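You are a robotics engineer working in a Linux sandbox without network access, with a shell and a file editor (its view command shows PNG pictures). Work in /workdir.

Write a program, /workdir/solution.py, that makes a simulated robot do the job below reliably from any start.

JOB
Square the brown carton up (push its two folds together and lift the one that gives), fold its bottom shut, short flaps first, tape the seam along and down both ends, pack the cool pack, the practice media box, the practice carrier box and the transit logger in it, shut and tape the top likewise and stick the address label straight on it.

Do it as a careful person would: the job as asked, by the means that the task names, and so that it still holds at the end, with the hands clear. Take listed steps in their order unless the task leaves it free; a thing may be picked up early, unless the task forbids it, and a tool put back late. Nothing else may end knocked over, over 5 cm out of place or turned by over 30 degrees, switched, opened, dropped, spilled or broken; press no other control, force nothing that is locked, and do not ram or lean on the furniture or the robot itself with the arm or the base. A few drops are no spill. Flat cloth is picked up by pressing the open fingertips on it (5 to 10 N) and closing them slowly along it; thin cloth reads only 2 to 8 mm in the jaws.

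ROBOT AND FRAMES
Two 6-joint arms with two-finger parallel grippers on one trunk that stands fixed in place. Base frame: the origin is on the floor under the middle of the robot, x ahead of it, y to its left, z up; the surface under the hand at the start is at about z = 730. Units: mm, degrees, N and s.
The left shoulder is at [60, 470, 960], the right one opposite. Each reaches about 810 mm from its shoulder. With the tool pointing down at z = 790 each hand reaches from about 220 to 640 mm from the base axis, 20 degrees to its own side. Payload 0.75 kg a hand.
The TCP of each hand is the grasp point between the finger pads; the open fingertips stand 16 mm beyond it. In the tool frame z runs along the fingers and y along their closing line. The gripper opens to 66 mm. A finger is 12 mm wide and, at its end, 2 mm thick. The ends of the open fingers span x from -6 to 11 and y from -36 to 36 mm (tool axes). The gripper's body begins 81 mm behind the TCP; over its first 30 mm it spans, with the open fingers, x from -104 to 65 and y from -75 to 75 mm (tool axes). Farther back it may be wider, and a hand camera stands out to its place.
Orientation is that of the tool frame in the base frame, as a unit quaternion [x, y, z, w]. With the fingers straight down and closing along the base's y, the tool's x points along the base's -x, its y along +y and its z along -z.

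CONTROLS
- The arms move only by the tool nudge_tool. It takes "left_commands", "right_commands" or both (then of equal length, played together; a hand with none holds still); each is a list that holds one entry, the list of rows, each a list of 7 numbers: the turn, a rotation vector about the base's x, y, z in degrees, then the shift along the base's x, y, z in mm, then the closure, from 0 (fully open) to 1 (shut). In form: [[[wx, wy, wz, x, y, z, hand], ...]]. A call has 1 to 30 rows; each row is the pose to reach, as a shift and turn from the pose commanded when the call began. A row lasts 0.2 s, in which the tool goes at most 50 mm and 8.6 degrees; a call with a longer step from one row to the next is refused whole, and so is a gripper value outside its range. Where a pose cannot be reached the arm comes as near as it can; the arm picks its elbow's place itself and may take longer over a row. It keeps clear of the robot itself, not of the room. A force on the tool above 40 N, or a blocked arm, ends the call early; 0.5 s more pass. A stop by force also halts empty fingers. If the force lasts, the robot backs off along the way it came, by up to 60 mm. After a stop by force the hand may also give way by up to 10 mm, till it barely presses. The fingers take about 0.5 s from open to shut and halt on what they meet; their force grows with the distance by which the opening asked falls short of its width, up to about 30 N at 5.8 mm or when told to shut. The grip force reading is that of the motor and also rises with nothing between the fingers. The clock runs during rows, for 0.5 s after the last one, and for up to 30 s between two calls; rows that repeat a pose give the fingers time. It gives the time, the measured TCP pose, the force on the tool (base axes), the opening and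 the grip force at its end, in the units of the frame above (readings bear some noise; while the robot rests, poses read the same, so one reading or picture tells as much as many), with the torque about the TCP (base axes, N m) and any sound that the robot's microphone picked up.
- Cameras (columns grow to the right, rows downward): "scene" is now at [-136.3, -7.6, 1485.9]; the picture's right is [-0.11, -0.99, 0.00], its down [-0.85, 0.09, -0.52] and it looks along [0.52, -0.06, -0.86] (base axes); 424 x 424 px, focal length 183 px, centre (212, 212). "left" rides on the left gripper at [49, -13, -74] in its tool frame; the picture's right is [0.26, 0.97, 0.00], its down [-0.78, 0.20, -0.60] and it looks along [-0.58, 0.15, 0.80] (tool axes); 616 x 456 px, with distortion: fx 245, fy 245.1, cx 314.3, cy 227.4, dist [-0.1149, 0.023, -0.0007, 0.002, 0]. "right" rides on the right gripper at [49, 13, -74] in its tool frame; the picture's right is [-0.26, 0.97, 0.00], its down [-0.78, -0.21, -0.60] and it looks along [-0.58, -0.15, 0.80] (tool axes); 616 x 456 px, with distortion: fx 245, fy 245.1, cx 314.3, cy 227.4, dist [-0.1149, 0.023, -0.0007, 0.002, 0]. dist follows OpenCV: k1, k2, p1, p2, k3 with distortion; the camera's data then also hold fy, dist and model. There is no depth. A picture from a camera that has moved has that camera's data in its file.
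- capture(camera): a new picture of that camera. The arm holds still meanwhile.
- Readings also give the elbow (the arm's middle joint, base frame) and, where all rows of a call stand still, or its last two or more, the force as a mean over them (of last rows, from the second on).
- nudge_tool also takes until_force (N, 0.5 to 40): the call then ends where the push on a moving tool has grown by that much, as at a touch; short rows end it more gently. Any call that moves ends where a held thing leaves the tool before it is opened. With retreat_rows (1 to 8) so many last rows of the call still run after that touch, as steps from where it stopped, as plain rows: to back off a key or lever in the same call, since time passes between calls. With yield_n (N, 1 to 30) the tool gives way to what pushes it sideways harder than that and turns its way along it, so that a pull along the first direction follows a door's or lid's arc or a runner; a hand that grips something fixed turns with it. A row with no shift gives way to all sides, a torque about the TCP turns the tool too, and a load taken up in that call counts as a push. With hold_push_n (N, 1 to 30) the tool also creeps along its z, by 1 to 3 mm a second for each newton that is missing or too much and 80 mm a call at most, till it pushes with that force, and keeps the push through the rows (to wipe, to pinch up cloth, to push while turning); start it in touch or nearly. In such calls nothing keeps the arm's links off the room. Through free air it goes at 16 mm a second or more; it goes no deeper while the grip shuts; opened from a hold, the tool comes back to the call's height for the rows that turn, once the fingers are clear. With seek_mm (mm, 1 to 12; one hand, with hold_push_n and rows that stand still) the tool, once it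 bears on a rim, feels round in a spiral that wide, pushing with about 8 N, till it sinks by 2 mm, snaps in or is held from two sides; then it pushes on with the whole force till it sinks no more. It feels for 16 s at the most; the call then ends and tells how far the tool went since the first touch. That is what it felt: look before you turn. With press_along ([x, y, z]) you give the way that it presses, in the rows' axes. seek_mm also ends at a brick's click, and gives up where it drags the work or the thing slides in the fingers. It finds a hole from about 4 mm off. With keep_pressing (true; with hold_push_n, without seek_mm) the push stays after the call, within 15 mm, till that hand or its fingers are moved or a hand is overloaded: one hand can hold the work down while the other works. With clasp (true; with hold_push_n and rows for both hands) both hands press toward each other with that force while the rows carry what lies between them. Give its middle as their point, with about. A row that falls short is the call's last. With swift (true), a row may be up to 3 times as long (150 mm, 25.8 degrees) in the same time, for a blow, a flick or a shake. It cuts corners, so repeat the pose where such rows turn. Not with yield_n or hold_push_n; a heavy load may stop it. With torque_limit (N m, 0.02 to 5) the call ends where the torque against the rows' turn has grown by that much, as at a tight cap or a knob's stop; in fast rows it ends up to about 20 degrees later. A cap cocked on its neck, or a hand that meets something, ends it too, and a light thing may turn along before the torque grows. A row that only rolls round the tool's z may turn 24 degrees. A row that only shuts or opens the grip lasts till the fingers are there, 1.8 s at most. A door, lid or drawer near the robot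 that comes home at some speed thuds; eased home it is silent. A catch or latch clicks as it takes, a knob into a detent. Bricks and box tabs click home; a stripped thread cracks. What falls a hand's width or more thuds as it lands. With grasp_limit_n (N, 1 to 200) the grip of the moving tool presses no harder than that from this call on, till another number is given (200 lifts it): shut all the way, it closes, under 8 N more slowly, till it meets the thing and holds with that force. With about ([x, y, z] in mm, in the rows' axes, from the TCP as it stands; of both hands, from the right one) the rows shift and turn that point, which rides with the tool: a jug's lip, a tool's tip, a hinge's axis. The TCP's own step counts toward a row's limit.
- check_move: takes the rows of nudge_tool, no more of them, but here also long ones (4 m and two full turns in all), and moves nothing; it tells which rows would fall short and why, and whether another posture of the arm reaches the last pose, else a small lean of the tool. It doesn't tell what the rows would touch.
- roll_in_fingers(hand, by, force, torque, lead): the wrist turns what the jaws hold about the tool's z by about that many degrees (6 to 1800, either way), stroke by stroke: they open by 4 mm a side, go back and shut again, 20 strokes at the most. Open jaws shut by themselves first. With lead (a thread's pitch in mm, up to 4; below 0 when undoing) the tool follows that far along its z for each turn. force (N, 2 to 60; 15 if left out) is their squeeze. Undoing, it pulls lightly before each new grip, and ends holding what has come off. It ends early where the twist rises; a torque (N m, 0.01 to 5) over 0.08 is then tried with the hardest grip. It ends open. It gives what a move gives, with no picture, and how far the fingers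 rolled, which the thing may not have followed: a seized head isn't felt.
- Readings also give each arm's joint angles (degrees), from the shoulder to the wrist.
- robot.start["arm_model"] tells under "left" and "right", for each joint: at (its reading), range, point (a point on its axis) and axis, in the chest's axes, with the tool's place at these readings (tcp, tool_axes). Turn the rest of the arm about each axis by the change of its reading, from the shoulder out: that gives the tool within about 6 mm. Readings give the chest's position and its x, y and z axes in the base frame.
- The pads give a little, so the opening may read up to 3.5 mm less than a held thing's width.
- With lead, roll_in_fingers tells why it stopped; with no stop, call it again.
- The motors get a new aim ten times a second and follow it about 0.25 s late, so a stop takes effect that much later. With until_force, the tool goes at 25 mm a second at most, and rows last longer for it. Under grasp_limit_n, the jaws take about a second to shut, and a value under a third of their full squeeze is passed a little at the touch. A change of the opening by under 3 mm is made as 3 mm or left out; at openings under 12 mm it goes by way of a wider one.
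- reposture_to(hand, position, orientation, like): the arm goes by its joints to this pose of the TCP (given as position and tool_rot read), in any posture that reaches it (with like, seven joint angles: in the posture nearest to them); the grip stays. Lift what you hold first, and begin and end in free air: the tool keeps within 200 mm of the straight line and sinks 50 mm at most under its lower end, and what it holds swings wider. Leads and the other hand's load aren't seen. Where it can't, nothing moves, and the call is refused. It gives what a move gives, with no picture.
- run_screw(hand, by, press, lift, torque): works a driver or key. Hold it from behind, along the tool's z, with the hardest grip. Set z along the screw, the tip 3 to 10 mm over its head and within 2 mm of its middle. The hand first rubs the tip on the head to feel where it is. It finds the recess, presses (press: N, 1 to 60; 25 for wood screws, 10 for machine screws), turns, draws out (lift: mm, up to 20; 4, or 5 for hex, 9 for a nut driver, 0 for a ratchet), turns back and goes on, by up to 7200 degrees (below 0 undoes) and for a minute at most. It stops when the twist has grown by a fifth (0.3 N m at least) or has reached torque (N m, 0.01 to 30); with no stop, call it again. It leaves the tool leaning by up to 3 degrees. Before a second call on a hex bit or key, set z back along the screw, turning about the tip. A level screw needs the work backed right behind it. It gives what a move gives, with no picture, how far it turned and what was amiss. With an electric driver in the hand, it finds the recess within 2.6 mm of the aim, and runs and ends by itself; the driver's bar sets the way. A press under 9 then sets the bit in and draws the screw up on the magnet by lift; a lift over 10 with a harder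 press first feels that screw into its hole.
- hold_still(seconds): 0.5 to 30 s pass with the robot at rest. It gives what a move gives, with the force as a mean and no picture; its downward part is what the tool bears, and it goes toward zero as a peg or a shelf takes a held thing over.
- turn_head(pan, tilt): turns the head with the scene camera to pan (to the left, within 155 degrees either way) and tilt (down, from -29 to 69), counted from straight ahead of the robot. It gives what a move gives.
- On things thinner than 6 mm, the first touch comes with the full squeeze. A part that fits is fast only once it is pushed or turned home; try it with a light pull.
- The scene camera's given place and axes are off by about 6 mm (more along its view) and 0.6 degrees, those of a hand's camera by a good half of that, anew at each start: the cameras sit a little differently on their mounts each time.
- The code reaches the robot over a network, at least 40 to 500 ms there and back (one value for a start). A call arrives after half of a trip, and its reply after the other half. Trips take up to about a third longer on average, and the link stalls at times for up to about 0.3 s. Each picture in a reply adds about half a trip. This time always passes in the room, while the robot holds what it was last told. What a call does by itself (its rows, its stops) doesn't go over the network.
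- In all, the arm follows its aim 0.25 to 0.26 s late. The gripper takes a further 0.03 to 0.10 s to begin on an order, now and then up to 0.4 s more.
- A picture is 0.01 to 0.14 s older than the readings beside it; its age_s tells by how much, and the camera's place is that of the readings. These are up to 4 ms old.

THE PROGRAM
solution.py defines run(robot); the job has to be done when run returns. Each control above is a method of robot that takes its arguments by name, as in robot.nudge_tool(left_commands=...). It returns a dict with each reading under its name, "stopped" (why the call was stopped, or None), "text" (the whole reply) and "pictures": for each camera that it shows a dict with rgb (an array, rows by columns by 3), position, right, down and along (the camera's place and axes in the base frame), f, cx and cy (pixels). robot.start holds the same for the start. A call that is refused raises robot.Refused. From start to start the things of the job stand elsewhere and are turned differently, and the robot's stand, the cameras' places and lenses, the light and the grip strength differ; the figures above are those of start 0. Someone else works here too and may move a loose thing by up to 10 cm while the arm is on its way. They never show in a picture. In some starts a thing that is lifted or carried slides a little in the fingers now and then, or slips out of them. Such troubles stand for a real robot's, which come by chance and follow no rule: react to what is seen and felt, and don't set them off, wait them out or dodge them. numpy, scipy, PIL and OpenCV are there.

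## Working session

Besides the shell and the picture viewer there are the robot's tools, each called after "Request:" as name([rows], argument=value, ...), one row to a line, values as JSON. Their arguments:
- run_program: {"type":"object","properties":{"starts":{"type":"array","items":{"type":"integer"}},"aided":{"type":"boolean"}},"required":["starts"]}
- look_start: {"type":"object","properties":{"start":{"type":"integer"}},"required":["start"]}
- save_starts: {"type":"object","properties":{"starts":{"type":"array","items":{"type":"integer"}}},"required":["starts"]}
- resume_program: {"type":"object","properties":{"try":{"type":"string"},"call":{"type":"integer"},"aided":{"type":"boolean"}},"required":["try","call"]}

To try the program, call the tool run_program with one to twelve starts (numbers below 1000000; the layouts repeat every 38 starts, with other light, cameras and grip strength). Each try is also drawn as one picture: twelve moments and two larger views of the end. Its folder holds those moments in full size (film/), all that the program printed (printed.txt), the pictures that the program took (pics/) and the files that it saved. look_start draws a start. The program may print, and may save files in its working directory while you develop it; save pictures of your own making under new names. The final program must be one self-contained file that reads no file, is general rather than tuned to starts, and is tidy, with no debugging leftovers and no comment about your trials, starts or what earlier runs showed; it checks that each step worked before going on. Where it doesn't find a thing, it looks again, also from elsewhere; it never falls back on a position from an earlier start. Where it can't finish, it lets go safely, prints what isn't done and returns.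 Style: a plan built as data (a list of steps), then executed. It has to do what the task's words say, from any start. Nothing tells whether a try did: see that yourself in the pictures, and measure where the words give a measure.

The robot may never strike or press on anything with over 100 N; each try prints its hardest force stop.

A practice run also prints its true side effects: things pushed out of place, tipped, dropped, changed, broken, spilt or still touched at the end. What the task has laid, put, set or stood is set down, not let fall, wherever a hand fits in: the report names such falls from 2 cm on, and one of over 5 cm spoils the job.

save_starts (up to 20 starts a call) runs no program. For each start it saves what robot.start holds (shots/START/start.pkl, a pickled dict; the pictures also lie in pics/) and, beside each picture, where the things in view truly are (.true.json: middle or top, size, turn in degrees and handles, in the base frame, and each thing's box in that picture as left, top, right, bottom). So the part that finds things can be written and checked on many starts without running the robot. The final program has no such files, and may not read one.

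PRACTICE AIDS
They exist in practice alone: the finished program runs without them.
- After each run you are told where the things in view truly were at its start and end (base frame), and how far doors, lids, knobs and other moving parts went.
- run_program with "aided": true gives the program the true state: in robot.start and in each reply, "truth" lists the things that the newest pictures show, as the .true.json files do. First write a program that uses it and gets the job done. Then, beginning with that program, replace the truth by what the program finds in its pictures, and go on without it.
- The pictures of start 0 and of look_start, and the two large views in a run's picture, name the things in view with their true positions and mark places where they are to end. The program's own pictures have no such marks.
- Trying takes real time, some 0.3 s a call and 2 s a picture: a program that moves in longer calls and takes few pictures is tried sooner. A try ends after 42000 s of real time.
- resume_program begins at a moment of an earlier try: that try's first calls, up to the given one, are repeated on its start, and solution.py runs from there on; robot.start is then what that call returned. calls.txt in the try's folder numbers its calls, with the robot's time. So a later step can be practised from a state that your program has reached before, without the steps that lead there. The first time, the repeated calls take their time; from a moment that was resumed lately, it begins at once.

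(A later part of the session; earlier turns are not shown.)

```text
truly, at the start (base frame, mm): brown carton middle [372.0, -43.0, 732.0], turned -71.0 degrees; cool pack middle [378.0, 202.0, 742.0], turned -176.0 degrees; brown carton inside top [330.0, -57.0, 808.0], turned -71.0 degrees; practice media box middle [381.0, 320.0, 749.0], turned 180.0 degrees; practice carrier box middle [560.0, 77.0, 743.0], turned 175.0 degrees; transit logger middle [506.0, 422.0, 739.0], turned -51.0 degrees; address label middle [382.0, -541.0, 806.0], turned -91.0 degrees; brown carton back bottom flap middle [335.0, -213.0, 741.0], turned to 0.0 degrees (shut 90.0, open 0.0); brown carton front bottom flap middle [288.0, -71.0, 732.0], turned to 0.0 degrees (shut 90.0, open 0.0); brown carton back wall middle [420.0, -185.0, 741.0], turned to 178.0 degrees (shut 90.0, open 0.0); brown carton left bottom flap middle [280.0, -36.0, 738.0], turned to 0.0 degrees (shut 90.0, open 0.0); brown carton left wall middle [361.0, -9.0, 738.0], turned to 2.0 degrees (shut 90.0, open 0.0); brown carton back top flap middle [504.0, -156.0, 741.0], turned to 0.0 degrees (shut 90.0, open 0.0); brown carton front top flap middle [456.0, -14.0, 732.0], turned to 0.0 degrees (shut 90.0, open 0.0); brown carton left top flap middle [441.0, 18.0, 738.0], turned to 0.0 degrees (shut 90.0, open 0.0); blue tape gun middle [460.0, -375.0, 759.0], turned 2.0 degrees
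truly, at the end (base frame, mm): brown carton middle [491.0, -86.0, 782.0], turned -69.0 degrees; address label middle [413.0, -121.0, 835.0], turned 17.0 degrees; label feeder middle [408.0, -542.0, 767.0], turned -91.0 degrees; blue tape gun middle [464.0, -380.0, 759.0], turned 1.0 degrees; brown carton right top flap middle [445.0, -186.0, 829.0], turned to 90.0 degrees (shut 90.0, open 0.0); brown carton right wall middle [460.0, -221.0, 782.0], turned to 87.6 degrees (shut 90.0, open 0.0); brown carton back top flap middle [385.0, -133.0, 833.0], turned to 90.3 degrees (shut 90.0, open 0.0); brown carton back wall middle [350.0, -147.0, 782.0], turned to 92.4 degrees (shut 90.0, open 0.0); brown carton front top flap middle [455.0, -100.0, 833.0], turned to 90.3 degrees (shut 90.0, open 0.0); brown carton left wall middle [380.0, -12.0, 782.0], turned to 87.6 degrees (shut 90.0, open 0.0); brown carton left top flap middle [396.0, -47.0, 829.0], turned to 90.0 degrees (shut 90.0, open 0.0)
truly, parts that move: brown carton back bottom flap turns from 90 (shut) to 0 (open) degrees: 0 at the start, 0 to 90.3 on the way, 90 at the end; brown carton front bottom flap turns from 90 (shut) to 0 (open) degrees: 0 at the start, 0 to 90.3 on the way, 90 at the end; brown carton back wall turns from 90 (shut) to 0 (open) degrees: 178 at the start, 45 to 178 on the way, 92.4 at the end; brown carton left bottom flap turns from 90 (shut) to 0 (open) degrees: 0 at the start, 0 to 108.6 on the way, 89.7 at the end; brown carton left wall turns from 90 (shut) to 0 (open) degrees: 2 at the start, 2 to 135 on the way, 87.6 at the end; brown carton back top flap turns from 90 (shut) to 0 (open) degrees: 0 at the start, -29.4 to 90.3 on the way, 90.3 at the end; brown carton front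 top flap turns from 90 (shut) to 0 (open) degrees: 0 at the start, -40.9 to 90.3 on the way, 90.3 at the end; brown carton left top flap turns from 90 (shut) to 0 (open) degrees: 0 at the start, 0 to 109 on the way, 90 at the end
open the flat carton: neither fold gave
pack the transit logger: stopped in row 5 (left hand): the held thing left the tool

start 238: the program ran to its end; ended at 1045 s after 739 calls; force stops 0; side effects: none; picture: runs/121_start238/film.png
truly, at the start (base frame, mm): brown carton middle [414.0, -32.0, 732.0], turned -112.0 degrees; cool pack middle [311.0, 220.0, 742.0], turned 93.0 degrees; brown carton inside top [373.0, -15.0, 808.0], turned -112.0 degrees; practice media box middle [305.0, 429.0, 749.0], turned -127.0 degrees; practice carrier box middle [411.0, 191.0, 743.0], turned -45.0 degrees; transit logger middle [585.0, 273.0, 739.0], turned -162.0 degrees; address label middle [311.0, -577.0, 806.0], turned -87.0 degrees; brown carton back bottom flap middle [275.0, -137.0, 741.0], turned to 0.0 degrees (shut 90.0, open 0.0); brown carton back wall middle [358.0, -171.0, 741.0], turned to 178.0 degrees (shut 90.0, open 0.0); brown carton front bottom flap middle [332.0, 2.0, 732.0], turned to 0.0 degrees (shut 90.0, open 0.0); brown carton left bottom flap middle [348.0, 33.0, 738.0], turned to 0.0 degrees (shut 90.0, open 0.0); brown carton left wall middle [427.0, 1.0, 738.0], turned to 2.0 degrees (shut 90.0, open 0.0); brown carton back top flap middle [440.0, -204.0, 741.0], turned to 0.0 degrees (shut 90.0, open 0.0); brown carton front top flap middle [496.0, -65.0, 732.0], turned to 0.0 degrees (shut 90.0, open 0.0); brown carton left top flap middle [506.0, -31.0, 738.0], turned to 0.0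 degrees (shut 90.0, open 0.0); blue tape gun middle [450.0, -370.0, 759.0], turned 2.0 degrees
truly, at the end (base frame, mm): brown carton middle [494.0, -86.0, 782.0], turned -68.0 degrees; address label middle [415.0, -122.0, 835.0], turned 21.0 degrees; label feeder middle [336.0, -576.0, 767.0], turned -87.0 degrees; blue tape gun middle [453.0, -372.0, 759.0], turned 2.0 degrees; brown carton right top flap middle [450.0, -186.0, 829.0], turned to 90.0 degrees (shut 90.0, open 0.0); brown carton right wall middle [466.0, -221.0, 782.0], turned to 88.0 degrees (shut 90.0, open 0.0); brown carton back top flap middle [389.0, -135.0, 833.0], turned to 90.3 degrees (shut 90.0, open 0.0); brown carton back wall middle [353.0, -149.0, 782.0], turned to 92.0 degrees (shut 90.0, open 0.0); brown carton front top flap middle [458.0, -101.0, 833.0], turned to 90.3 degrees (shut 90.0, open 0.0); brown carton left wall middle [381.0, -14.0, 782.0], turned to 88.0 degrees (shut 90.0, open 0.0); brown carton left top flap middle [397.0, -49.0, 829.0], turned to 90.0 degrees (shut 90.0, open 0.0)
truly, parts that move: brown carton back bottom flap turns from 90 (shut) to 0 (open) degrees: 0 at the start, -0.4 to 90.3 on the way, 90 at the end; brown carton back wall turns from 90 (shut) to 0 (open) degrees: 178 at the start, 45 to 178 on the way, 92 at the end; brown carton front bottom flap turns from 90 (shut) to 0 (open) degrees: 0 at the start, 0 to 90.3 on the way, 90 at the end; brown carton left bottom flap turns from 90 (shut) to 0 (open) degrees: 0 at the start, 0 to 108.6 on the way, 89.7 at the end; brown carton left wall turns from 90 (shut) to 0 (open) degrees: 2 at the start, 2 to 135 on the way, 88 at the end; brown carton back top flap turns from 90 (shut)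 to 0 (open) degrees: 0 at the start, -29.7 to 90.3 on the way, 90.3 at the end; brown carton front top flap turns from 90 (shut) to 0 (open) degrees: 0 at the start, -41.8 to 90.3 on the way, 90.3 at the end; brown carton left top flap turns from 90 (shut) to 0 (open) degrees: 0 at the start, 0 to 109.3 on the way, 90 at the end

start 240: the program ran to its end; ended at 1215 s after 786 calls; force stops 0; side effects: none; picture: runs/121_start240/film.png
truly, at the start (base frame, mm): brown carton middle [450.0, 0.0, 732.0], turned -79.0 degrees; cool pack middle [350.0, 183.0, 742.0], turned 159.0 degrees; brown carton inside top [407.0, -9.0, 808.0], turned -79.0 degrees; practice media box middle [310.0, 442.0, 749.0], turned 176.0 degrees; practice carrier box middle [433.0, 270.0, 743.0], turned 9.0 degrees; transit logger middle [589.0, 255.0, 739.0], turned 14.0 degrees; address label middle [348.0, -574.0, 806.0], turned -91.0 degrees; brown carton left bottom flap middle [360.0, 18.0, 738.0], turned to 0.0 degrees (shut 90.0, open 0.0); brown carton left wall middle [443.0, 34.0, 738.0], turned to 2.0 degrees (shut 90.0, open 0.0); brown carton left top flap middle [527.0, 51.0, 738.0], turned to 0.0 degrees (shut 90.0, open 0.0); brown carton front bottom flap middle [363.0, -17.0, 732.0], turned to 0.0 degrees (shut 90.0, open 0.0); brown carton back bottom flap middle [392.0, -164.0, 741.0], turned to 0.0 degrees (shut 90.0, open 0.0); brown carton front top flap middle [537.0, 17.0, 732.0], turned to 0.0 degrees (shut 90.0, open 0.0); brown carton back wall middle [479.0, -147.0, 741.0], turned to 178.0 degrees (shut 90.0, open 0.0); brown carton back top flap middle [567.0, -130.0, 741.0], turned to 0.0 degrees (shut 90.0, open 0.0)
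truly, at the end (base frame, mm): brown carton middle [492.0, -84.0, 782.0], turned -67.0 degrees; address label middle [412.0, -114.0, 835.0], turned 23.0 degrees; label feeder middle [374.0, -575.0, 767.0], turned -91.0 degrees; blue tape gun middle [505.0, -357.0, 759.0], turned 16.0 degrees; brown carton right top flap middle [449.0, -183.0, 829.0], turned to 90.0 degrees (shut 90.0, open 0.0); brown carton right wall middle [465.0, -218.0, 782.0], turned to 89.0 degrees (shut 90.0, open 0.0); brown carton back top flap middle [386.0, -131.0, 833.0], turned to 90.3 degrees (shut 90.0, open 0.0); brown carton back wall middle [351.0, -146.0, 782.0], turned to 91.0 degrees (shut 90.0, open 0.0); brown carton front top flap middle [457.0, -99.0, 833.0], turned to 90.3 degrees (shut 90.0, open 0.0); brown carton left wall middle [378.0, -12.0, 782.0], turned to 89.0 degrees (shut 90.0, open 0.0); brown carton left top flap middle [393.0, -47.0, 829.0], turned to 90.0 degrees (shut 90.0, open 0.0)
truly, parts that move: brown carton left bottom flap turns from 90 (shut) to 0 (open) degrees: 0 at the start, 0 to 108.8 on the way, 89.7 at the end; brown carton left wall turns from 90 (shut) to 0 (open) degrees: 2 at the start, 2 to 135 on the way, 89 at the end; brown carton left top flap turns from 90 (shut) to 0 (open) degrees: 0 at the start, 0 to 109.3 on the way, 90 at the end; brown carton front bottom flap turns from 90 (shut) to 0 (open) degrees: 0 at the start, 0 to 90.3 on the way, 90 at the end; brown carton back bottom flap turns from 90 (shut) to 0 (open) degrees: 0 at the start, 0 to 90.3 on the way, 90 at the end; brown carton front top flap turns from 90 (shut) to 0 (open) degrees: 0 at the start, -41.6 to 90.3 on the way, 90.3 at the end; brown carton back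 wall turns from 90 (shut) to 0 (open) degrees: 178 at the start, 45 to 178 on the way, 91 at the end; brown carton back top flap turns from 90 (shut) to 0 (open) degrees: 0 at the start, -30.9 to 90.3 on the way, 90.3 at the end
open the flat carton: the carton has stayed flat

start 242: the program ran to its end; ended at 1063 s after 742 calls; force stops 0; side effects: none; picture: runs/121_start242/film.png
truly, at the start (base frame, mm): brown carton middle [463.0, -82.0, 732.0], turned -86.0 degrees; cool pack middle [310.0, 312.0, 742.0], turned -128.0 degrees; brown carton inside top [418.0, -85.0, 808.0], turned -86.0 degrees; practice media box middle [458.0, 332.0, 749.0], turned -142.0 degrees; practice carrier box middle [512.0, 125.0, 743.0], turned -79.0 degrees; transit logger middle [331.0, 84.0, 739.0], turned 100.0 degrees; address label middle [426.0, -641.0, 806.0], turned -54.0 degrees; brown carton left bottom flap middle [376.0, -52.0, 738.0], turned to 0.0 degrees (shut 90.0, open 0.0); brown carton left wall middle [461.0, -47.0, 738.0], turned to 2.0 degrees (shut 90.0, open 0.0); brown carton front bottom flap middle [374.0, -88.0, 732.0], turned to 0.0 degrees (shut 90.0, open 0.0); brown carton left top flap middle [545.0, -41.0, 738.0], turned to 0.0 degrees (shut 90.0, open 0.0); brown carton back bottom flap middle [384.0, -237.0, 741.0], turned to 0.0 degrees (shut 90.0, open 0.0); brown carton front top flap middle [552.0, -76.0, 732.0], turned to 0.0 degrees (shut 90.0, open 0.0); brown carton back wall middle [473.0, -231.0, 741.0], turned to 178.0 degrees (shut 90.0, open 0.0); brown carton back top flap middle [561.0, -226.0, 741.0], turned to 0.0 degrees (shut 90.0, open 0.0); blue tape gun middle [437.0, -417.0, 759.0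], turned 10.0 degrees
truly, at the end (base frame, mm): brown carton middle [493.0, -82.0, 782.0], turned -66.0 degrees; address label middle [409.0, -118.0, 835.0], turned 24.0 degrees; blue tape gun middle [440.0, -414.0, 759.0], turned 8.0 degrees; label feeder middle [447.0, -626.0, 767.0], turned -54.0 degrees; brown carton right top flap middle [453.0, -181.0, 829.0], turned to 90.0 degrees (shut 90.0, open 0.0); brown carton right wall middle [469.0, -216.0, 782.0], turned to 89.3 degrees (shut 90.0, open 0.0); brown carton back top flap middle [388.0, -130.0, 833.0], turned to 90.3 degrees (shut 90.0, open 0.0); brown carton back wall middle [353.0, -145.0, 782.0], turned to 90.7 degrees (shut 90.0, open 0.0); brown carton front top flap middle [458.0, -97.0, 833.0], turned to 90.3 degrees (shut 90.0, open 0.0); brown carton left wall middle [378.0, -11.0, 782.0], turned to 89.3 degrees (shut 90.0, open 0.0); brown carton left top flap middle [394.0, -46.0, 829.0], turned to 90.0 degrees (shut 90.0, open 0.0)
truly, parts that move: brown carton left bottom flap turns from 90 (shut) to 0 (open) degrees: 0 at the start, 0 to 109.2 on the way, 89.7 at the end; brown carton left wall turns from 90 (shut) to 0 (open) degrees: 2 at the start, 2 to 135 on the way, 89.3 at the end; brown carton front bottom flap turns from 90 (shut) to 0 (open) degrees: 0 at the start, -0.1 to 90.3 on the way, 90 at the end; brown carton left top flap turns from 90 (shut) to 0 (open) degrees: 0 at the start, 0 to 108.6 on the way, 90 at the end; brown carton back bottom flap turns from 90 (shut) to 0 (open) degrees: 0 at the start, 0 to 90.3 on the way, 90 at the end; brown carton front top flap turns from 90 (shut) to 0 (open) degrees: 0 at the start, -41.4 to 90.3 on the way, 90.3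 at the end; brown carton back wall turns from 90 (shut) to 0 (open) degrees: 178 at the start, 45 to 178 on the way, 90.7 at the end; brown carton back top flap turns from 90 (shut) to 0 (open) degrees: 0 at the start, -30.4 to 90.3 on the way, 90.3 at the end

start 244: the program ran to its end; ended at 1255 s after 712 calls; force stops 0; side effects: none; picture: runs/121_start244/film.png
truly, at the start (base frame, mm): brown carton middle [370.0, -65.0, 732.0], turned -90.0 degrees; cool pack middle [404.0, 352.0, 742.0], turned 96.0 degrees; brown carton inside top [325.0, -65.0, 808.0], turned -90.0 degrees; practice media box middle [285.0, 332.0, 749.0], turned -175.0 degrees; practice carrier box middle [471.0, 323.0, 743.0], turned -92.0 degrees; transit logger middle [493.0, 140.0, 739.0], turned 63.0 degrees; address label middle [325.0, -585.0, 806.0], turned -90.0 degrees; brown carton front bottom flap middle [281.0, -65.0, 732.0], turned to 0.0 degrees (shut 90.0, open 0.0); brown carton left bottom flap middle [285.0, -30.0, 738.0], turned to 0.0 degrees (shut 90.0, open 0.0); brown carton back bottom flap middle [281.0, -215.0, 741.0], turned to 0.0 degrees (shut 90.0, open 0.0); brown carton left wall middle [370.0, -30.0, 738.0], turned to 2.0 degrees (shut 90.0, open 0.0); brown carton back wall middle [370.0, -215.0, 741.0], turned to 178.0 degrees (shut 90.0, open 0.0); brown carton left top flap middle [455.0, -30.0, 738.0], turned to 0.0 degrees (shut 90.0, open 0.0); brown carton front top flap middle [459.0, -65.0, 732.0], turned to 0.0 degrees (shut 90.0, open 0.0); brown carton back top flap middle [459.0, -215.0, 741.0], turned to 0.0 degrees (shut 90.0, open 0.0)
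truly, at the end (base frame, mm): brown carton middle [493.0, -90.0, 782.0], turned -68.0 degrees; address label middle [405.0, -126.0, 835.0], turned 22.0 degrees; blue tape gun middle [397.0, -440.0, 759.0], turned 10.0 degrees; label feeder middle [351.0, -585.0, 767.0], turned -90.0 degrees; brown carton right top flap middle [450.0, -187.0, 829.0], turned to 89.9 degrees (shut 90.0, open 0.0); brown carton right wall middle [464.0, -223.0, 782.0], turned to 89.7 degrees (shut 90.0, open 0.0); brown carton back top flap middle [386.0, -134.0, 833.0], turned to 90.3 degrees (shut 90.0, open 0.0); brown carton back wall middle [351.0, -148.0, 782.0], turned to 90.3 degrees (shut 90.0, open 0.0); brown carton front top flap middle [458.0, -104.0, 833.0], turned to 90.2 degrees (shut 90.0, open 0.0); brown carton left wall middle [380.0, -16.0, 782.0], turned to 89.7 degrees (shut 90.0, open 0.0); brown carton left top flap middle [394.0, -51.0, 829.0], turned to 89.9 degrees (shut 90.0, open 0.0)
truly, parts that move: brown carton front bottom flap turns from 90 (shut) to 0 (open) degrees: 0 at the start, 0 to 90.3 on the way, 90 at the end; brown carton left bottom flap turns from 90 (shut) to 0 (open) degrees: 0 at the start, 0 to 109.2 on the way, 89.7 at the end; brown carton back bottom flap turns from 90 (shut) to 0 (open) degrees: 0 at the start, 0 to 90.3 on the way, 90 at the end; brown carton left wall turns from 90 (shut) to 0 (open) degrees: 2 at the start, 2 to 135 on the way, 89.7 at the end; brown carton back wall turns from 90 (shut) to 0 (open) degrees: 178 at the start, 45 to 178 on the way, 90.3 at the end; brown carton left top flap turns from 90 (shut) to 0 (open) degrees: 0 at the start, 0 to 114 on the way, 89.9 at the end; brown carton front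 top flap turns from 90 (shut) to 0 (open) degrees: 0 at the start, -40.3 to 90.3 on the way, 90.2 at the end; brown carton back top flap turns from 90 (shut) to 0 (open) degrees: 0 at the start, -30.2 to 90.3 on the way, 90.3 at the end

start 247: the program ran to its end; ended at 1159 s after 761 calls; force stops 0; side effects: none; picture: runs/121_start247/film.png
truly, at the start (base frame, mm): brown carton middle [410.0, -29.0, 732.0], turned -92.0 degrees; cool pack middle [353.0, 244.0, 742.0], turned 2.0 degrees; brown carton inside top [365.0, -27.0, 808.0], turned -92.0 degrees; practice media box middle [412.0, 423.0, 749.0], turned 166.0 degrees; practice carrier box middle [480.0, 211.0, 743.0], turned -71.0 degrees; transit logger middle [533.0, 326.0, 739.0], turned -61.0 degrees; address label middle [340.0, -570.0, 806.0], turned -88.0 degrees; brown carton back bottom flap middle [315.0, -175.0, 741.0], turned to 0.0 degrees (shut 90.0, open 0.0); brown carton back wall middle [404.0, -178.0, 741.0], turned to 178.0 degrees (shut 90.0, open 0.0); brown carton front bottom flap middle [321.0, -25.0, 732.0], turned to 0.0 degrees (shut 90.0, open 0.0); brown carton left bottom flap middle [326.0, 10.0, 738.0], turned to 0.0 degrees (shut 90.0, open 0.0); brown carton left wall middle [411.0, 6.0, 738.0], turned to 2.0 degrees (shut 90.0, open 0.0); brown carton back top flap middle [493.0, -182.0, 741.0], turned to 0.0 degrees (shut 90.0, open 0.0); brown carton front top flap middle [499.0, -32.0, 732.0], turned to 0.0 degrees (shut 90.0, open 0.0); brown carton left top flap middle [496.0, 3.0, 738.0], turned to 0.0 degrees (shut 90.0, open 0.0); blue tape gun middle [424.0, -371.0, 759.0], turned 14.0 degrees
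truly, at the end (base frame, mm): brown carton middle [490.0, -84.0, 782.0], turned -68.0 degrees; address label middle [412.0, -119.0, 835.0], turned 20.0 degrees; label feeder middle [366.0, -569.0, 767.0], turned -88.0 degrees; blue tape gun middle [431.0, -372.0, 759.0], turned 14.0 degrees; brown carton right top flap middle [445.0, -184.0, 829.0], turned to 89.9 degrees (shut 90.0, open 0.0); brown carton right wall middle [461.0, -219.0, 782.0], turned to 87.4 degrees (shut 90.0, open 0.0); brown carton back top flap middle [385.0, -132.0, 833.0], turned to 90.2 degrees (shut 90.0, open 0.0); brown carton back wall middle [350.0, -146.0, 782.0], turned to 92.6 degrees (shut 90.0, open 0.0); brown carton front top flap middle [454.0, -98.0, 833.0], turned to 90.2 degrees (shut 90.0, open 0.0); brown carton left wall middle [378.0, -11.0, 782.0], turned to 87.4 degrees (shut 90.0, open 0.0); brown carton left top flap middle [394.0, -46.0, 829.0], turned to 89.9 degrees (shut 90.0, open 0.0)
truly, parts that move: brown carton back bottom flap turns from 90 (shut) to 0 (open) degrees: 0 at the start, 0 to 90.3 on the way, 90 at the end; brown carton back wall turns from 90 (shut) to 0 (open) degrees: 178 at the start, 45 to 178 on the way, 92.6 at the end; brown carton front bottom flap turns from 90 (shut) to 0 (open) degrees: 0 at the start, 0 to 90.3 on the way, 90 at the end; brown carton left bottom flap turns from 90 (shut) to 0 (open) degrees: 0 at the start, 0 to 108.6 on the way, 89.7 at the end; brown carton left wall turns from 90 (shut) to 0 (open) degrees: 2 at the start, 2 to 135 on the way, 87.4 at the end; brown carton back top flap turns from 90 (shut) to 0 (open) degrees: 0 at the start, -30 to 90.3 on the way, 90.2 at the end; brown carton front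 top flap turns from 90 (shut) to 0 (open) degrees: 0 at the start, -41.4 to 90.3 on the way, 90.2 at the end; brown carton left top flap turns from 90 (shut) to 0 (open) degrees: 0 at the start, 0 to 109.6 on the way, 89.9 at the end
pack the practice media box: stopped in row 5 (left hand): the held thing left the tool
```

```bash
cd /workdir && ls runs | tail -15 && grep -n "== \|!!\|find\|gun" runs/121_start230/log.txt | tail -60
```

```text
118_start199
119_start190
120_start201
121_start228
121_start229
121_start230
121_start231
121_start233
121_start234
121_start235
121_start238
121_start240
121_start242
121_start244
121_start247
320:476 735 m take_gun:1860 l[394 -44 180]e[-1 -1 2]F[-3 5 23] r[410 -450 46]e[1 0 0]g38  
321:479 737 m take_gun:1860 l[394 -44 180]e[-1 -1 2]F[-2 5 23] r[408 -450 99]e[-1 0 0]g38  
322:480 741 t take_gun:1860 l[394 -44 180]e[-1 -1 2] r[410 -360 269]e[0 0 0]  
323:  find tape gun [359 -445 -6] T[357 -445 -6 29 0]
324:483 746 t take_gun:1860 l[394 -44 180]e[-1 -1 2]F[-1 4 23] r[410 -450 99]e[1 0 -1]g38  
325:  find tape gun [360 -445 -6] T[357 -445 -6 29 0]
326:486 748 m take_gun:1860 l[394 -44 180]e[-1 -1 2]F[-2 4 23] r[410 -451 46]e[1 -1 0]g38  
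327:489 750 m take_gun:1860 l[394 -44 180]e[-1 -1 2]F[-1 4 22] r[408 -450 100]e[0 0 1]g38  
328:490 754 t take_gun:1860 l[394 -44 180]e[-1 -1 2] r[409 -361 269]e[-1 -1 0]  
329:  find tape gun [360 -445 -6] T[357 -445 -6 29 0]
330:493 759 t take_gun:1860 l[394 -44 180]e[-1 -1 2]F[-1 3 22] r[410 -448 98]e[1 2 -1]g38  
331:  find tape gun [360 -445 -6] T[357 -445 -6 29 0]
332:496 761 m take_gun:1860 l[394 -44 180]e[-1 -1 2] r[409 -449 48]e[0 0 2]g38  
333:499 763 m take_gun:1860 l[394 -44 180]e[-1 -1 2] r[408 -450 100]e[-1 0 1]g38  
334:500 767 t take_gun:1860 l[394 -44 180]e[-1 -1 2]F[-2 3 22] r[410 -361 269]e[0 -1 0]  
335:  find tape gun [359 -445 -6] T[357 -445 -6 29 0]
336:503 772 t take_gun:1860 l[394 -44 180]e[-1 -1 2] r[409 -450 98]e[0 0 -1]g38  
337:  find tape gun [359 -444 -6] T[357 -445 -6 29 0]
338:506 774 m take_gun:1860 l[394 -44 180]e[-1 -1 2] r[409 -450 45]e[0 -1 -1]g38  
339:509 777 m take_gun:1860 l[394 -44 180]e[-1 -1 2] r[409 -451 100]e[0 -1 1]g38  
340:510 780 t take_gun:1860 l[394 -44 180]e[-1 -1 2] r[410 -360 269]e[0 0 0]  
341:  find tape gun [359 -445 -6] T[357 -445 -6 29 0]
342:513 785 t take_gun:1860 l[394 -44 180]e[-1 -1 2] r[410 -451 99]e[1 -1 0]g38  
343:  find tape gun [359 -444 -6] T[357 -445 -6 29 0]
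344:516 788 m take_gun:1860 l[394 -44 180]e[-1 -2 2] r[407 -451 46]e[-1 -2 0]g38  
345:519 790 m take_gun:1860 l[394 -44 180]e[-1 -2 2] r[408 -451 100]e[-1 -1 1]g38  
346:520 794 t take_gun:1860 l[394 -44 180]e[-1 -2 2] r[409 -361 269]e[-1 -1 0]  
347:  find tape gun [359 -445 -6] T[357 -445 -6 29 0]
348:!! things keep moving
374:562 861 t take_gun:1860 l[394 -51 180]e[-2 0 2] r[409 -451 99]e[0 -1 0]g38  
375:  find tape gun [359 -444 -6] T[357 -445 -6 29 0]
376:565 863 m take_gun:1860 l[394 -51 180]e[-2 0 2] r[408 -449 46]e[-1 0 0]g38  
377:568 866 m take_gun:1860 l[394 -51 180]e[-2 0 2] r[407 -450 101]e[-2 0 2]g38  
378:569 870 t take_gun:1860 l[394 -51 180]e[-2 0 2] r[410 -361 270]e[0 -1 0]  
379:  find tape gun [359 -445 -6] T[357 -445 -6 29 0]
380:572 874 t take_gun:1860 l[394 -51 180]e[-2 0 2] r[411 -450 98]e[2 1 -1]g38  
381:  find tape gun [359 -445 -5] T[357 -445 -6 29 0]
382:575 877 m take_gun:1860 l[394 -51 180]e[-2 0 2] r[409 -450 44]e[0 0 -2]g38  
383:578 879 m take_gun:1860 l[394 -51 180]e[-2 0 2] r[408 -450 98]e[-1 0 -1]g38  
384:579 883 t take_gun:1860 l[394 -51 180]e[-2 0 2] r[409 -361 271]e[-1 -1 2]  
385:  find tape gun [359 -445 -6] T[357 -445 -6 29 0]
386:582 888 t take_gun:1860 l[394 -51 180]e[-2 0 2] r[410 -450 98]e[1 0 -1]g38  
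387:  find tape gun [359 -445 -6] T[357 -445 -6 29 0]
388:585 890 m take_gun:1860 l[394 -51 180]e[-2 0 2] r[410 -452 46]e[1 -2 0]g38  
389:588 892 m take_gun:1860 l[394 -51 180]e[-2 0 2] r[410 -451 99]e[1 0 0]g38  
390:589 896 t take_gun:1860 l[394 -51 180]e[-2 0 2] r[410 -361 269]e[-1 -1 0]  
391:  find tape gun [359 -445 -6] T[357 -445 -6 29 0]
392:592 901 t take_gun:1860 l[394 -51 180]e[-2 0 2] r[410 -451 98]e[1 -1 -1]g38  
393:  find tape gun [359 -444 -6] T[357 -445 -6 29 0]
394:595 903 m take_gun:1860 l[394 -51 180]e[-2 0 2] r[408 -452 46]e[-1 -2 -1]g38  
395:598 906 m take_gun:1860 l[394 -51 180]e[-2 0 2] r[408 -450 100]e[-2 0 1]g38  
396:599 910 t take_gun:1860 l[394 -51 180]e[-1 0 2] r[409 -360 270]e[-1 0 1]  
397:  find tape gun [360 -445 -6] T[357 -445 -6 29 0]
398:602 914 t take_gun:1860 l[394 -51 180]e[-1 0 2] r[409 -450 98]e[0 0 -1]g38  
399:  find tape gun [359 -444 -6] T[357 -445 -6 29 0]
400:605 916 m take_gun:1860 l[394 -51 180]e[-1 0 2] r[408 -450 46]e[0 -1 0]g38  
401:608 919 m take_gun:1860 l[394 -51 180]e[-1 0 2] r[408 -449 99]e[-1 1 0]g38  
402:609 923 t take_gun:1860 l[394 -51 180]e[-1 0 2] r[409 -361 268]e[-1 -1 -1]  
403:  find tape gun [359 -445 -6] T[357 -445 -6 29 0]
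404:!! things keep moving
```

```bash
cd /workdir && wc -l src/*.py && cat src/f_job.py
```

```text
   286 src/a_base.py
   138 src/c_cal.py
   169 src/d_rig.py
   340 src/e_see.py
   319 src/f_job.py
   387 src/g_carton.py
   360 src/h_tape.py
   140 src/i_label.py
     9 src/mk.py
   102 src/z_plan.py
  2250 total


# ---------------------------------------------------------------- what is known, and keeping it up to date

LEAFLET_ZONE = Block(ROOM, (665, -420, 0), (999, 330, 275))
CALIBRATION_POSTURES = (((55, 10, 60, 5, 80, 45), (50, -10, 60, -20, 85, 95)),
                        ((50, -10, 125, -40, 45, -20), (60, -5, 140, -95, 70, 45)),
                        ((35, 5, 70, 0, 65, -10), (55, 0, 130, -65, 60, 60)),
                        ((15, -20, 125, 45, 35, -10), (40, 15, 70, -20, 45, 55)),
                        ((-10, -20, 110, 70, 80, 15), (10, -15, 80, 0, 70, 25)),
                        ((-5, 5, 60, 55, 105, 20), (10, -25, 120, 55, 70, 20)))
LOOKOUTS = {"left": (((330, 380, 1080), (430, 280, 740)), ((400, 290, 1100), (470, 110, 740)), ((380, 520, 1060), (400, 450, 740))),
            "right": (((330, -470, 1080), (420, -440, 760)), ((400, -380, 1100), (450, -260, 740)), ((360, -620, 1060), (380, -580, 780)))}


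class Job:
    """The robot, and where the things are."""

    def __init__(self, robot):
        self.rig = Rig(robot)
        self.places = {}
        self.box = None
        self.held = {}  # for each arm that holds something, how to put it down again
        self.moved_aside = set()
        self.attempt = 0
        self.slant = 26.5  # at which the end walls of the half opened carton are thought to stand
        self.taped = False  # whether tape holds the upper flaps shut
        self.items = dict(ITEMS)  # as they lie now
        self.fallen = None  # what has slipped out of the fingers and has yet to be found
        self.floors = [7, 7]  # how high the right and the left half of the carton are filled
        self.flat_spot = self.folding_spot = self.table_edge = self.gun_home = self.gun = None

    def obstacles(self, but=None):
        blocks = [block for thing, place in self.places.items() if thing is not but for block in thing.blocks(place)]
        return [LEAFLET_ZONE, *blocks] + ([self.box.block()] if self.box else [])

    def travel(self, station, **pace):
        self.rig.travel(station, self.obstacles(), **pace)

    def park(self, *arms, lookout=0):
        poses = {arm: camera_at(arm, *np.array(LOOKOUTS[arm.name][lookout]), Y * arm.side) for arm in arms}
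        self.travel({arm: pose.gripping(SHUT if arm in self.held else OPEN) for arm, pose in poses.items()})

    def find(self, thing, *arms, retreat=()):
        """Look for a thing from where the hands are and, if need be, from elsewhere."""
        for lookout in (None, 1, 2, 0):
            if lookout == 1:
                self.rig.move(*retreat, speed=20)
            if lookout is not None:
                self.park(*arms, lookout=lookout)
            views = self.rig.look("scene", *arms)
            if self.box and isinstance(thing, Item):
                blot_out(self.box.middle.world(outline(self.box.faces() * 1.1).reshape(-1, 3)), views)
            place = locate(thing, views, self.places.get(thing))
            if place:
                self.places[thing] = place
                return place
        raise Trouble(f"the {thing.name} is not to be seen")

    def look_around(self, arm):
        views = []
        for lookout in (1, 2, 0):
            self.park(arm, lookout=lookout)
            views += self.rig.look("scene", arm)
        return views

    def see_box(self, **steps):
        box, agreement = self.box.fitted(self.rig.look("scene", *(arm for arm in self.rig.arms if arm not in self.held)), **steps)
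        if agreement < 0.78:
            raise Trouble("the carton does not stand as it should")
        self.box = box
        return box

    def approach(self, thing, *stations, within=2.0, **steps):
        """Go up to a thing (None is the opened carton) by way of stations, each a function of the thing's place.

        The thing is looked at from each station. If it has been moved, the hands go back and begin anew.
        """
        for leeway in range(0, 15, 3):
            trail = []
            for station in stations:
                before = self.places[thing] if thing else self.box
                poses = station(before)
                if trail:
                    self.rig.move(poses, speed=20 if len(trail) == 1 else 10)
                else:
                    self.travel(poses, speed=30 if self.held else 42)
                now = self.find(thing, *poses, retreat=trail[::-1]) if thing else self.see_box(**steps)
                there = all(norm(arm.goal.p - pose.p) < 20 for arm, pose in poses.items())
                if not there or Place(*now[:3]).distance(Place(*before[:3])) > (12 if trail else 25) + leeway:
                    break
                if trail:
                    if any(arm.miss() > 12 for arm in poses):
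                        raise Trouble("something is in the hands' way")
                    self.rig.settle(*poses, within=within, tries=2)
                trail.append(poses)
            else:
                return now
            if there:
                self.rig.move(*trail[::-1], speed=20)
        raise Trouble("things keep moving")


def survey(job):
    rig = job.rig
    views = rig.look(*rig.arms)
    for postures in CALIBRATION_POSTURES:
        rig.travel({arm: arm.pose(vec(*q), OPEN) for arm, q in zip(rig.arms, postures)}, [])
        views += rig.look(*rig.arms)
    half_view = bearing(200, rig.robot.start["pictures"]["scene"]["f"])
    rig.read(rig.robot.turn_head(pan=-5, tilt=float(71 - half_view)))  # the lens resolves best near its edge
    job.park(*rig.arms)
    views += rig.look("scene", *rig.arms)
    if calibrate(list(rig.cameras.values()), views) > 0.6:
        raise Trouble("the cameras do not agree")
    for arm in rig.arms:
        arm.read(rig.reply)
        arm.start_afresh(OPEN)
    for view in views[-3:]:
        view.camera.white = table_colour(view)
    for thing, arm in [(FLAT, rig.left), (GUN, rig.right), (LABEL, rig.right), *((item, rig.left) for item in ITEMS.values())]:
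        job.places[thing] = locate(thing, [view for view in views[-3:] if view.camera.arm in (arm, None)]) or job.find(thing, arm)
    choose_spots(job)


def choose_spots(job):
    job.gun_home = job.places[GUN]
    roll = job.gun_home.world(GUN_HUB)
    job.flat_spot = Place(390, max(roll[1] + 363, -45), 0)
    job.folding_spot = Place(365, max(job.flat_spot.y - 25, -40), 3)
    job.table_edge = max(job.places[item].y + item.width / 2 for item in ITEMS.values()) + 35


# ---------------------------------------------------------------- handling the things to pack

Grasp = namedtuple("Grasp", "turn lean offset")  # about the vertical, about the closing line, and along the item


def hand_on(item, place, grasp, roll=0.0):
    R = rot_y(roll) @ rot_x(-grasp.lean) @ rot_z(-90) @ DOWN
    point = (-FINGER * R[0, 2], grasp.offset, min(max(item.height, 22), 32))
    return place._replace(yaw=place.yaw + grasp.turn).pose(point, R, grip=closure(item.width + 18))


def easiest(job, item, choices):
    """Of pairs of place and grasp, the one that leaves the left hand most room: that room, the pair, the hand's pose."""
    arm, blocks, rated = job.rig.left, job.obstacles(but=item), []
    for (place, grasp), roll in itertools.product(choices, (0, 12, -12)):
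        pose = hand_on(item, place, grasp, roll)
        points = hand_points(pose.grip) @ pose.R.T + pose.p
        reach = min(min(arm.margin(q), q[4] - 14) for q in (arm.joints(pose), arm.joints(pose.shifted(Z * 75)))) - 3
        room = min(8, reach, STAND_PLATE.gap(points) - 28, *(block.gap(points) + 3 for block in blocks))
        rated.append((room - 0.3 * abs(roll) - 0.05 * abs(grasp.lean) + 0.01 * reach, room, place, grasp, pose))
    return max(rated, key=lambda entry: entry[0])[1:]


def draw_apart(job, item, grasps):
    """If no finger would get between an item and its neighbour, draw it away with the fingertips on its top."""
    rig, arm = job.rig, job.rig.left
    for other in [other for other in job.items.values() if other in job.places and other is not item]:
        with contextlib.suppress(Trouble):
            job.find(other, arm)
    start, blocks = job.find(item, arm), job.obstacles(but=item)

    def room(place):
        flanks = place.world(skin((-30, -item.width / 2, 5), (30, item.width / 2, 5)))
        return min(16, *(min(block.gap(flanks), block.gap(footprint(item, place)) + 12) for block in blocks))

    def hand(place, lift=0.0, force=ZERO):
        pose = easiest(job, item, [(start, grasp) for grasp in grasps])[3]
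        return {arm: place.tip(Z * (item.height + lift), place.R.T @ pose.R, force, closure(20))}

    shifts = [way * vec(*cos_sin(angle), 0) for way in (18, 28) for angle in range(0, 360, 30)]
    shift, end = max(((shift, Place(*start.world(shift)[:2], start.yaw)) for shift in shifts), key=lambda pair: room(pair[1]))
    if room(start) < min(9, room(end) - 4):
        job.travel(hand(start, 60))
        rig.move(hand(start, 15), speed=15)
        rig.move(hand(start, force=Z * -3), hand(end, force=unit(shift) - Z * 3), speed=5)
        rig.move(hand(end, 60), speed=15)
        job.places[item] = end


def pick(job, item, grasps):
    """Take an item off the table with the left hand. Gives the grasp used."""
    rig, arm = job.rig, job.rig.left
    first = grasp = None

    def above(place):
        nonlocal first, grasp
        _, first, grasp, pose = easiest(job, item, [(place, choice) for choice in grasps])
        return {arm: pose.shifted(Z * 75)}

    def lower(by):
        return lambda place: {arm: easiest(job, item, [(place.aligned(first), grasp)])[3].shifted(Z * by)}

    if job.attempt:
        draw_apart(job, item, grasps)
    place = job.approach(item, above, lower(32), lower(0))
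    pose = arm.goal
    rig.move({arm: pose.gripping(SHUT)}, hold=4, grasp_limit_n=10)
    check_hold(arm, item)
    del job.places[item]
    job.held[arm] = item, place, pose
    arm.carried = (place.world(corners(*item.bulk[0])) - pose.p) @ pose.R
    arm.load = (1.0, ZERO)
    rig.move({arm: arm.goal.shifted(Z * 75)}, speed=15)
    check_hold(arm, item)
    return grasp


def check_hold(arm, item):
    if not -6 < arm.gap - item.width < 4:
        raise Trouble(f"the {item.name} is not squarely in the fingers")


def set_down(job, arm, place, pose):
    """Lower what the hand holds onto its place from just above the pose, let go and rise."""
    rig = job.rig
    rig.move({arm: pose.shifted(Z * 14).gripping(SHUT)}, speed=14)
    if arm.now.p[2] < arm.goal.p[2] + 12:  # or else it already rests on something
        rig.settle(arm, tries=2)
        with contextlib.suppress(Overload):
            rig.move({arm: pose.gripping(SHUT)}, speed=5)
    job.places[job.held.pop(arm)[0]] = place
    arm.load, arm.carried = NO_LOAD
    rig.move({arm: arm.goal.gripping(pose.grip)}, hold=2, grasp_limit_n=200)
    rig.move({arm: pose.shifted(Z * 75)}, speed=18)


def footprint(item, place):
    return place.world(skin(*item.bulk[0], pitch=25))


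def move_aside(job, item, keep_clear):
    """Put an item on a free and handy part of the table."""
    others = job.obstacles(but=item)

    def room(place):
        points = footprint(item, place)
        gaps = [min(block.gap(points) for block in others) - 18, min(block.gap(points) for block in keep_clear),
                job.table_edge - points[:, 1].max(), points[:, 0].min() - 270]
        return min(*gaps, 20) + 0.1 * min(gaps[0], 40) - 0.01 * abs(place.x - 420)

    spots = itertools.product(range(310, 571, 20), range(230, int(job.table_edge), 15), (0, 45, 90, 135))
    spots = sorted(itertools.starmap(Place, spots), key=room)[-4:]
    grasp = pick(job, item, [Grasp(turn, lean, 0) for turn in (90, -90) for lean in (0, 15, -15, 30, -30)])
    _, spot, _, pose = easiest(job, item, [(spot._replace(yaw=spot.yaw + turn), grasp) for spot in spots for turn in (0, 180)])
    job.travel({job.rig.left: pose.shifted(Z * 65).gripping(SHUT)}, speed=30)
    check_hold(job.rig.left, item)
    set_down(job, job.rig.left, spot, pose)
    job.moved_aside.add(item)


def working_room(job):
    """Where the carton and the left hand need to be."""
    y = job.flat_spot.y
    return [Block(ROOM, (0, -300, -50), (540, max(y + 175, 200), 300)), Block(ROOM, (0, -300, 28), (500, y + 310, 300)),
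            Block(ROOM, (305, -300, 16), (420, job.folding_spot.y + 275, 300))]


def clear_room(job):
    keep_clear = working_room(job) + [Block(place, (-135, -258, -50), (135, 120, 99)) for place in sliding_way(job)[1:]]
    for item in sorted(job.items.values(), key=lambda item: -item.height):
        depth = -min(block.gap(footprint(item, job.places[item])) for block in keep_clear)
        if depth > (25 if item in job.moved_aside else 4):
            move_aside(job, item, keep_clear)


def find_fallen_item(job):
    """See where an item that has slipped out of the fingers has come to rest, and on which face."""
    item, job.fallen = job.fallen, None
    views, upright = job.look_around(job.rig.left), ITEMS[item.name]
    place = job.places.pop(item)
    for block in job.obstacles():
        blot_out(block.place.world(skin(block.low, block.high, 60)), views)
    found = {shape: locate(shape, views, place) for shape in (upright, *upright.tumbled())}
    likelihoods = {shape: shape.likelihood(spot, views) if spot else 0 for shape, spot in found.items()}
    if max(likelihoods.values()) > 800:
        job.items[item.name] = item = max(found, key=likelihoods.get)
        place = found[item]
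    elif job.box and job.box.holds(place, -60):
        place = job.box.middle
    job.places[item] = place


def pack(job, kind, y, lean, offset):
    """Put an item into the carton, at y along it."""
    item = job.items[kind.name]
    if not job.box.holds(job.places[item], 22):
        put_in(job, item, y, job.floors[y > 0], lean, offset)
    else:  # it may lie anywhere in there
        job.floors[y < 0] += 14
    job.floors[y > 0] += item.height
    del job.places[item]


def put_in(job, item, y, floor, lean, offset):
    rig, arm = job.rig, job.rig.left
    grasps = [Grasp(turn, lean, offset) for turn in (90, -90)]
    if easiest(job, item, [(job.places[item], grasp) for grasp in grasps])[0] < 0:
        move_aside(job, item, working_room(job)[:1])
    pick(job, item, grasps)

    def berth(box):
        return Place(*box.middle.world((0, y, 0))[:2], box.yaw, floor)

    def inside(box, lift=0.0, tip=0.0):
        pose = hand_on(item, berth(box), Grasp(0, lean + tip, offset))
        return pose.shifted(Z * lift).gripping(SHUT) if lift else pose

    over = 222 - floor
    box = job.approach(None, lambda box: {arm: inside(box, over, 12)}, near=8, far=8)
    check_hold(arm, item)
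    rig.move({arm: inside(box, over - 45, 4)}, speed=20)
    rig.settle(arm)
    rig.move({arm: inside(box, 60)}, speed=20)
    pose = inside(box)
    set_down(job, arm, berth(box), pose)
    rig.move({arm: inside(box, over - 45, 4).gripping(pose.grip)}, {arm: inside(box, over, 12).gripping(pose.grip)})
```

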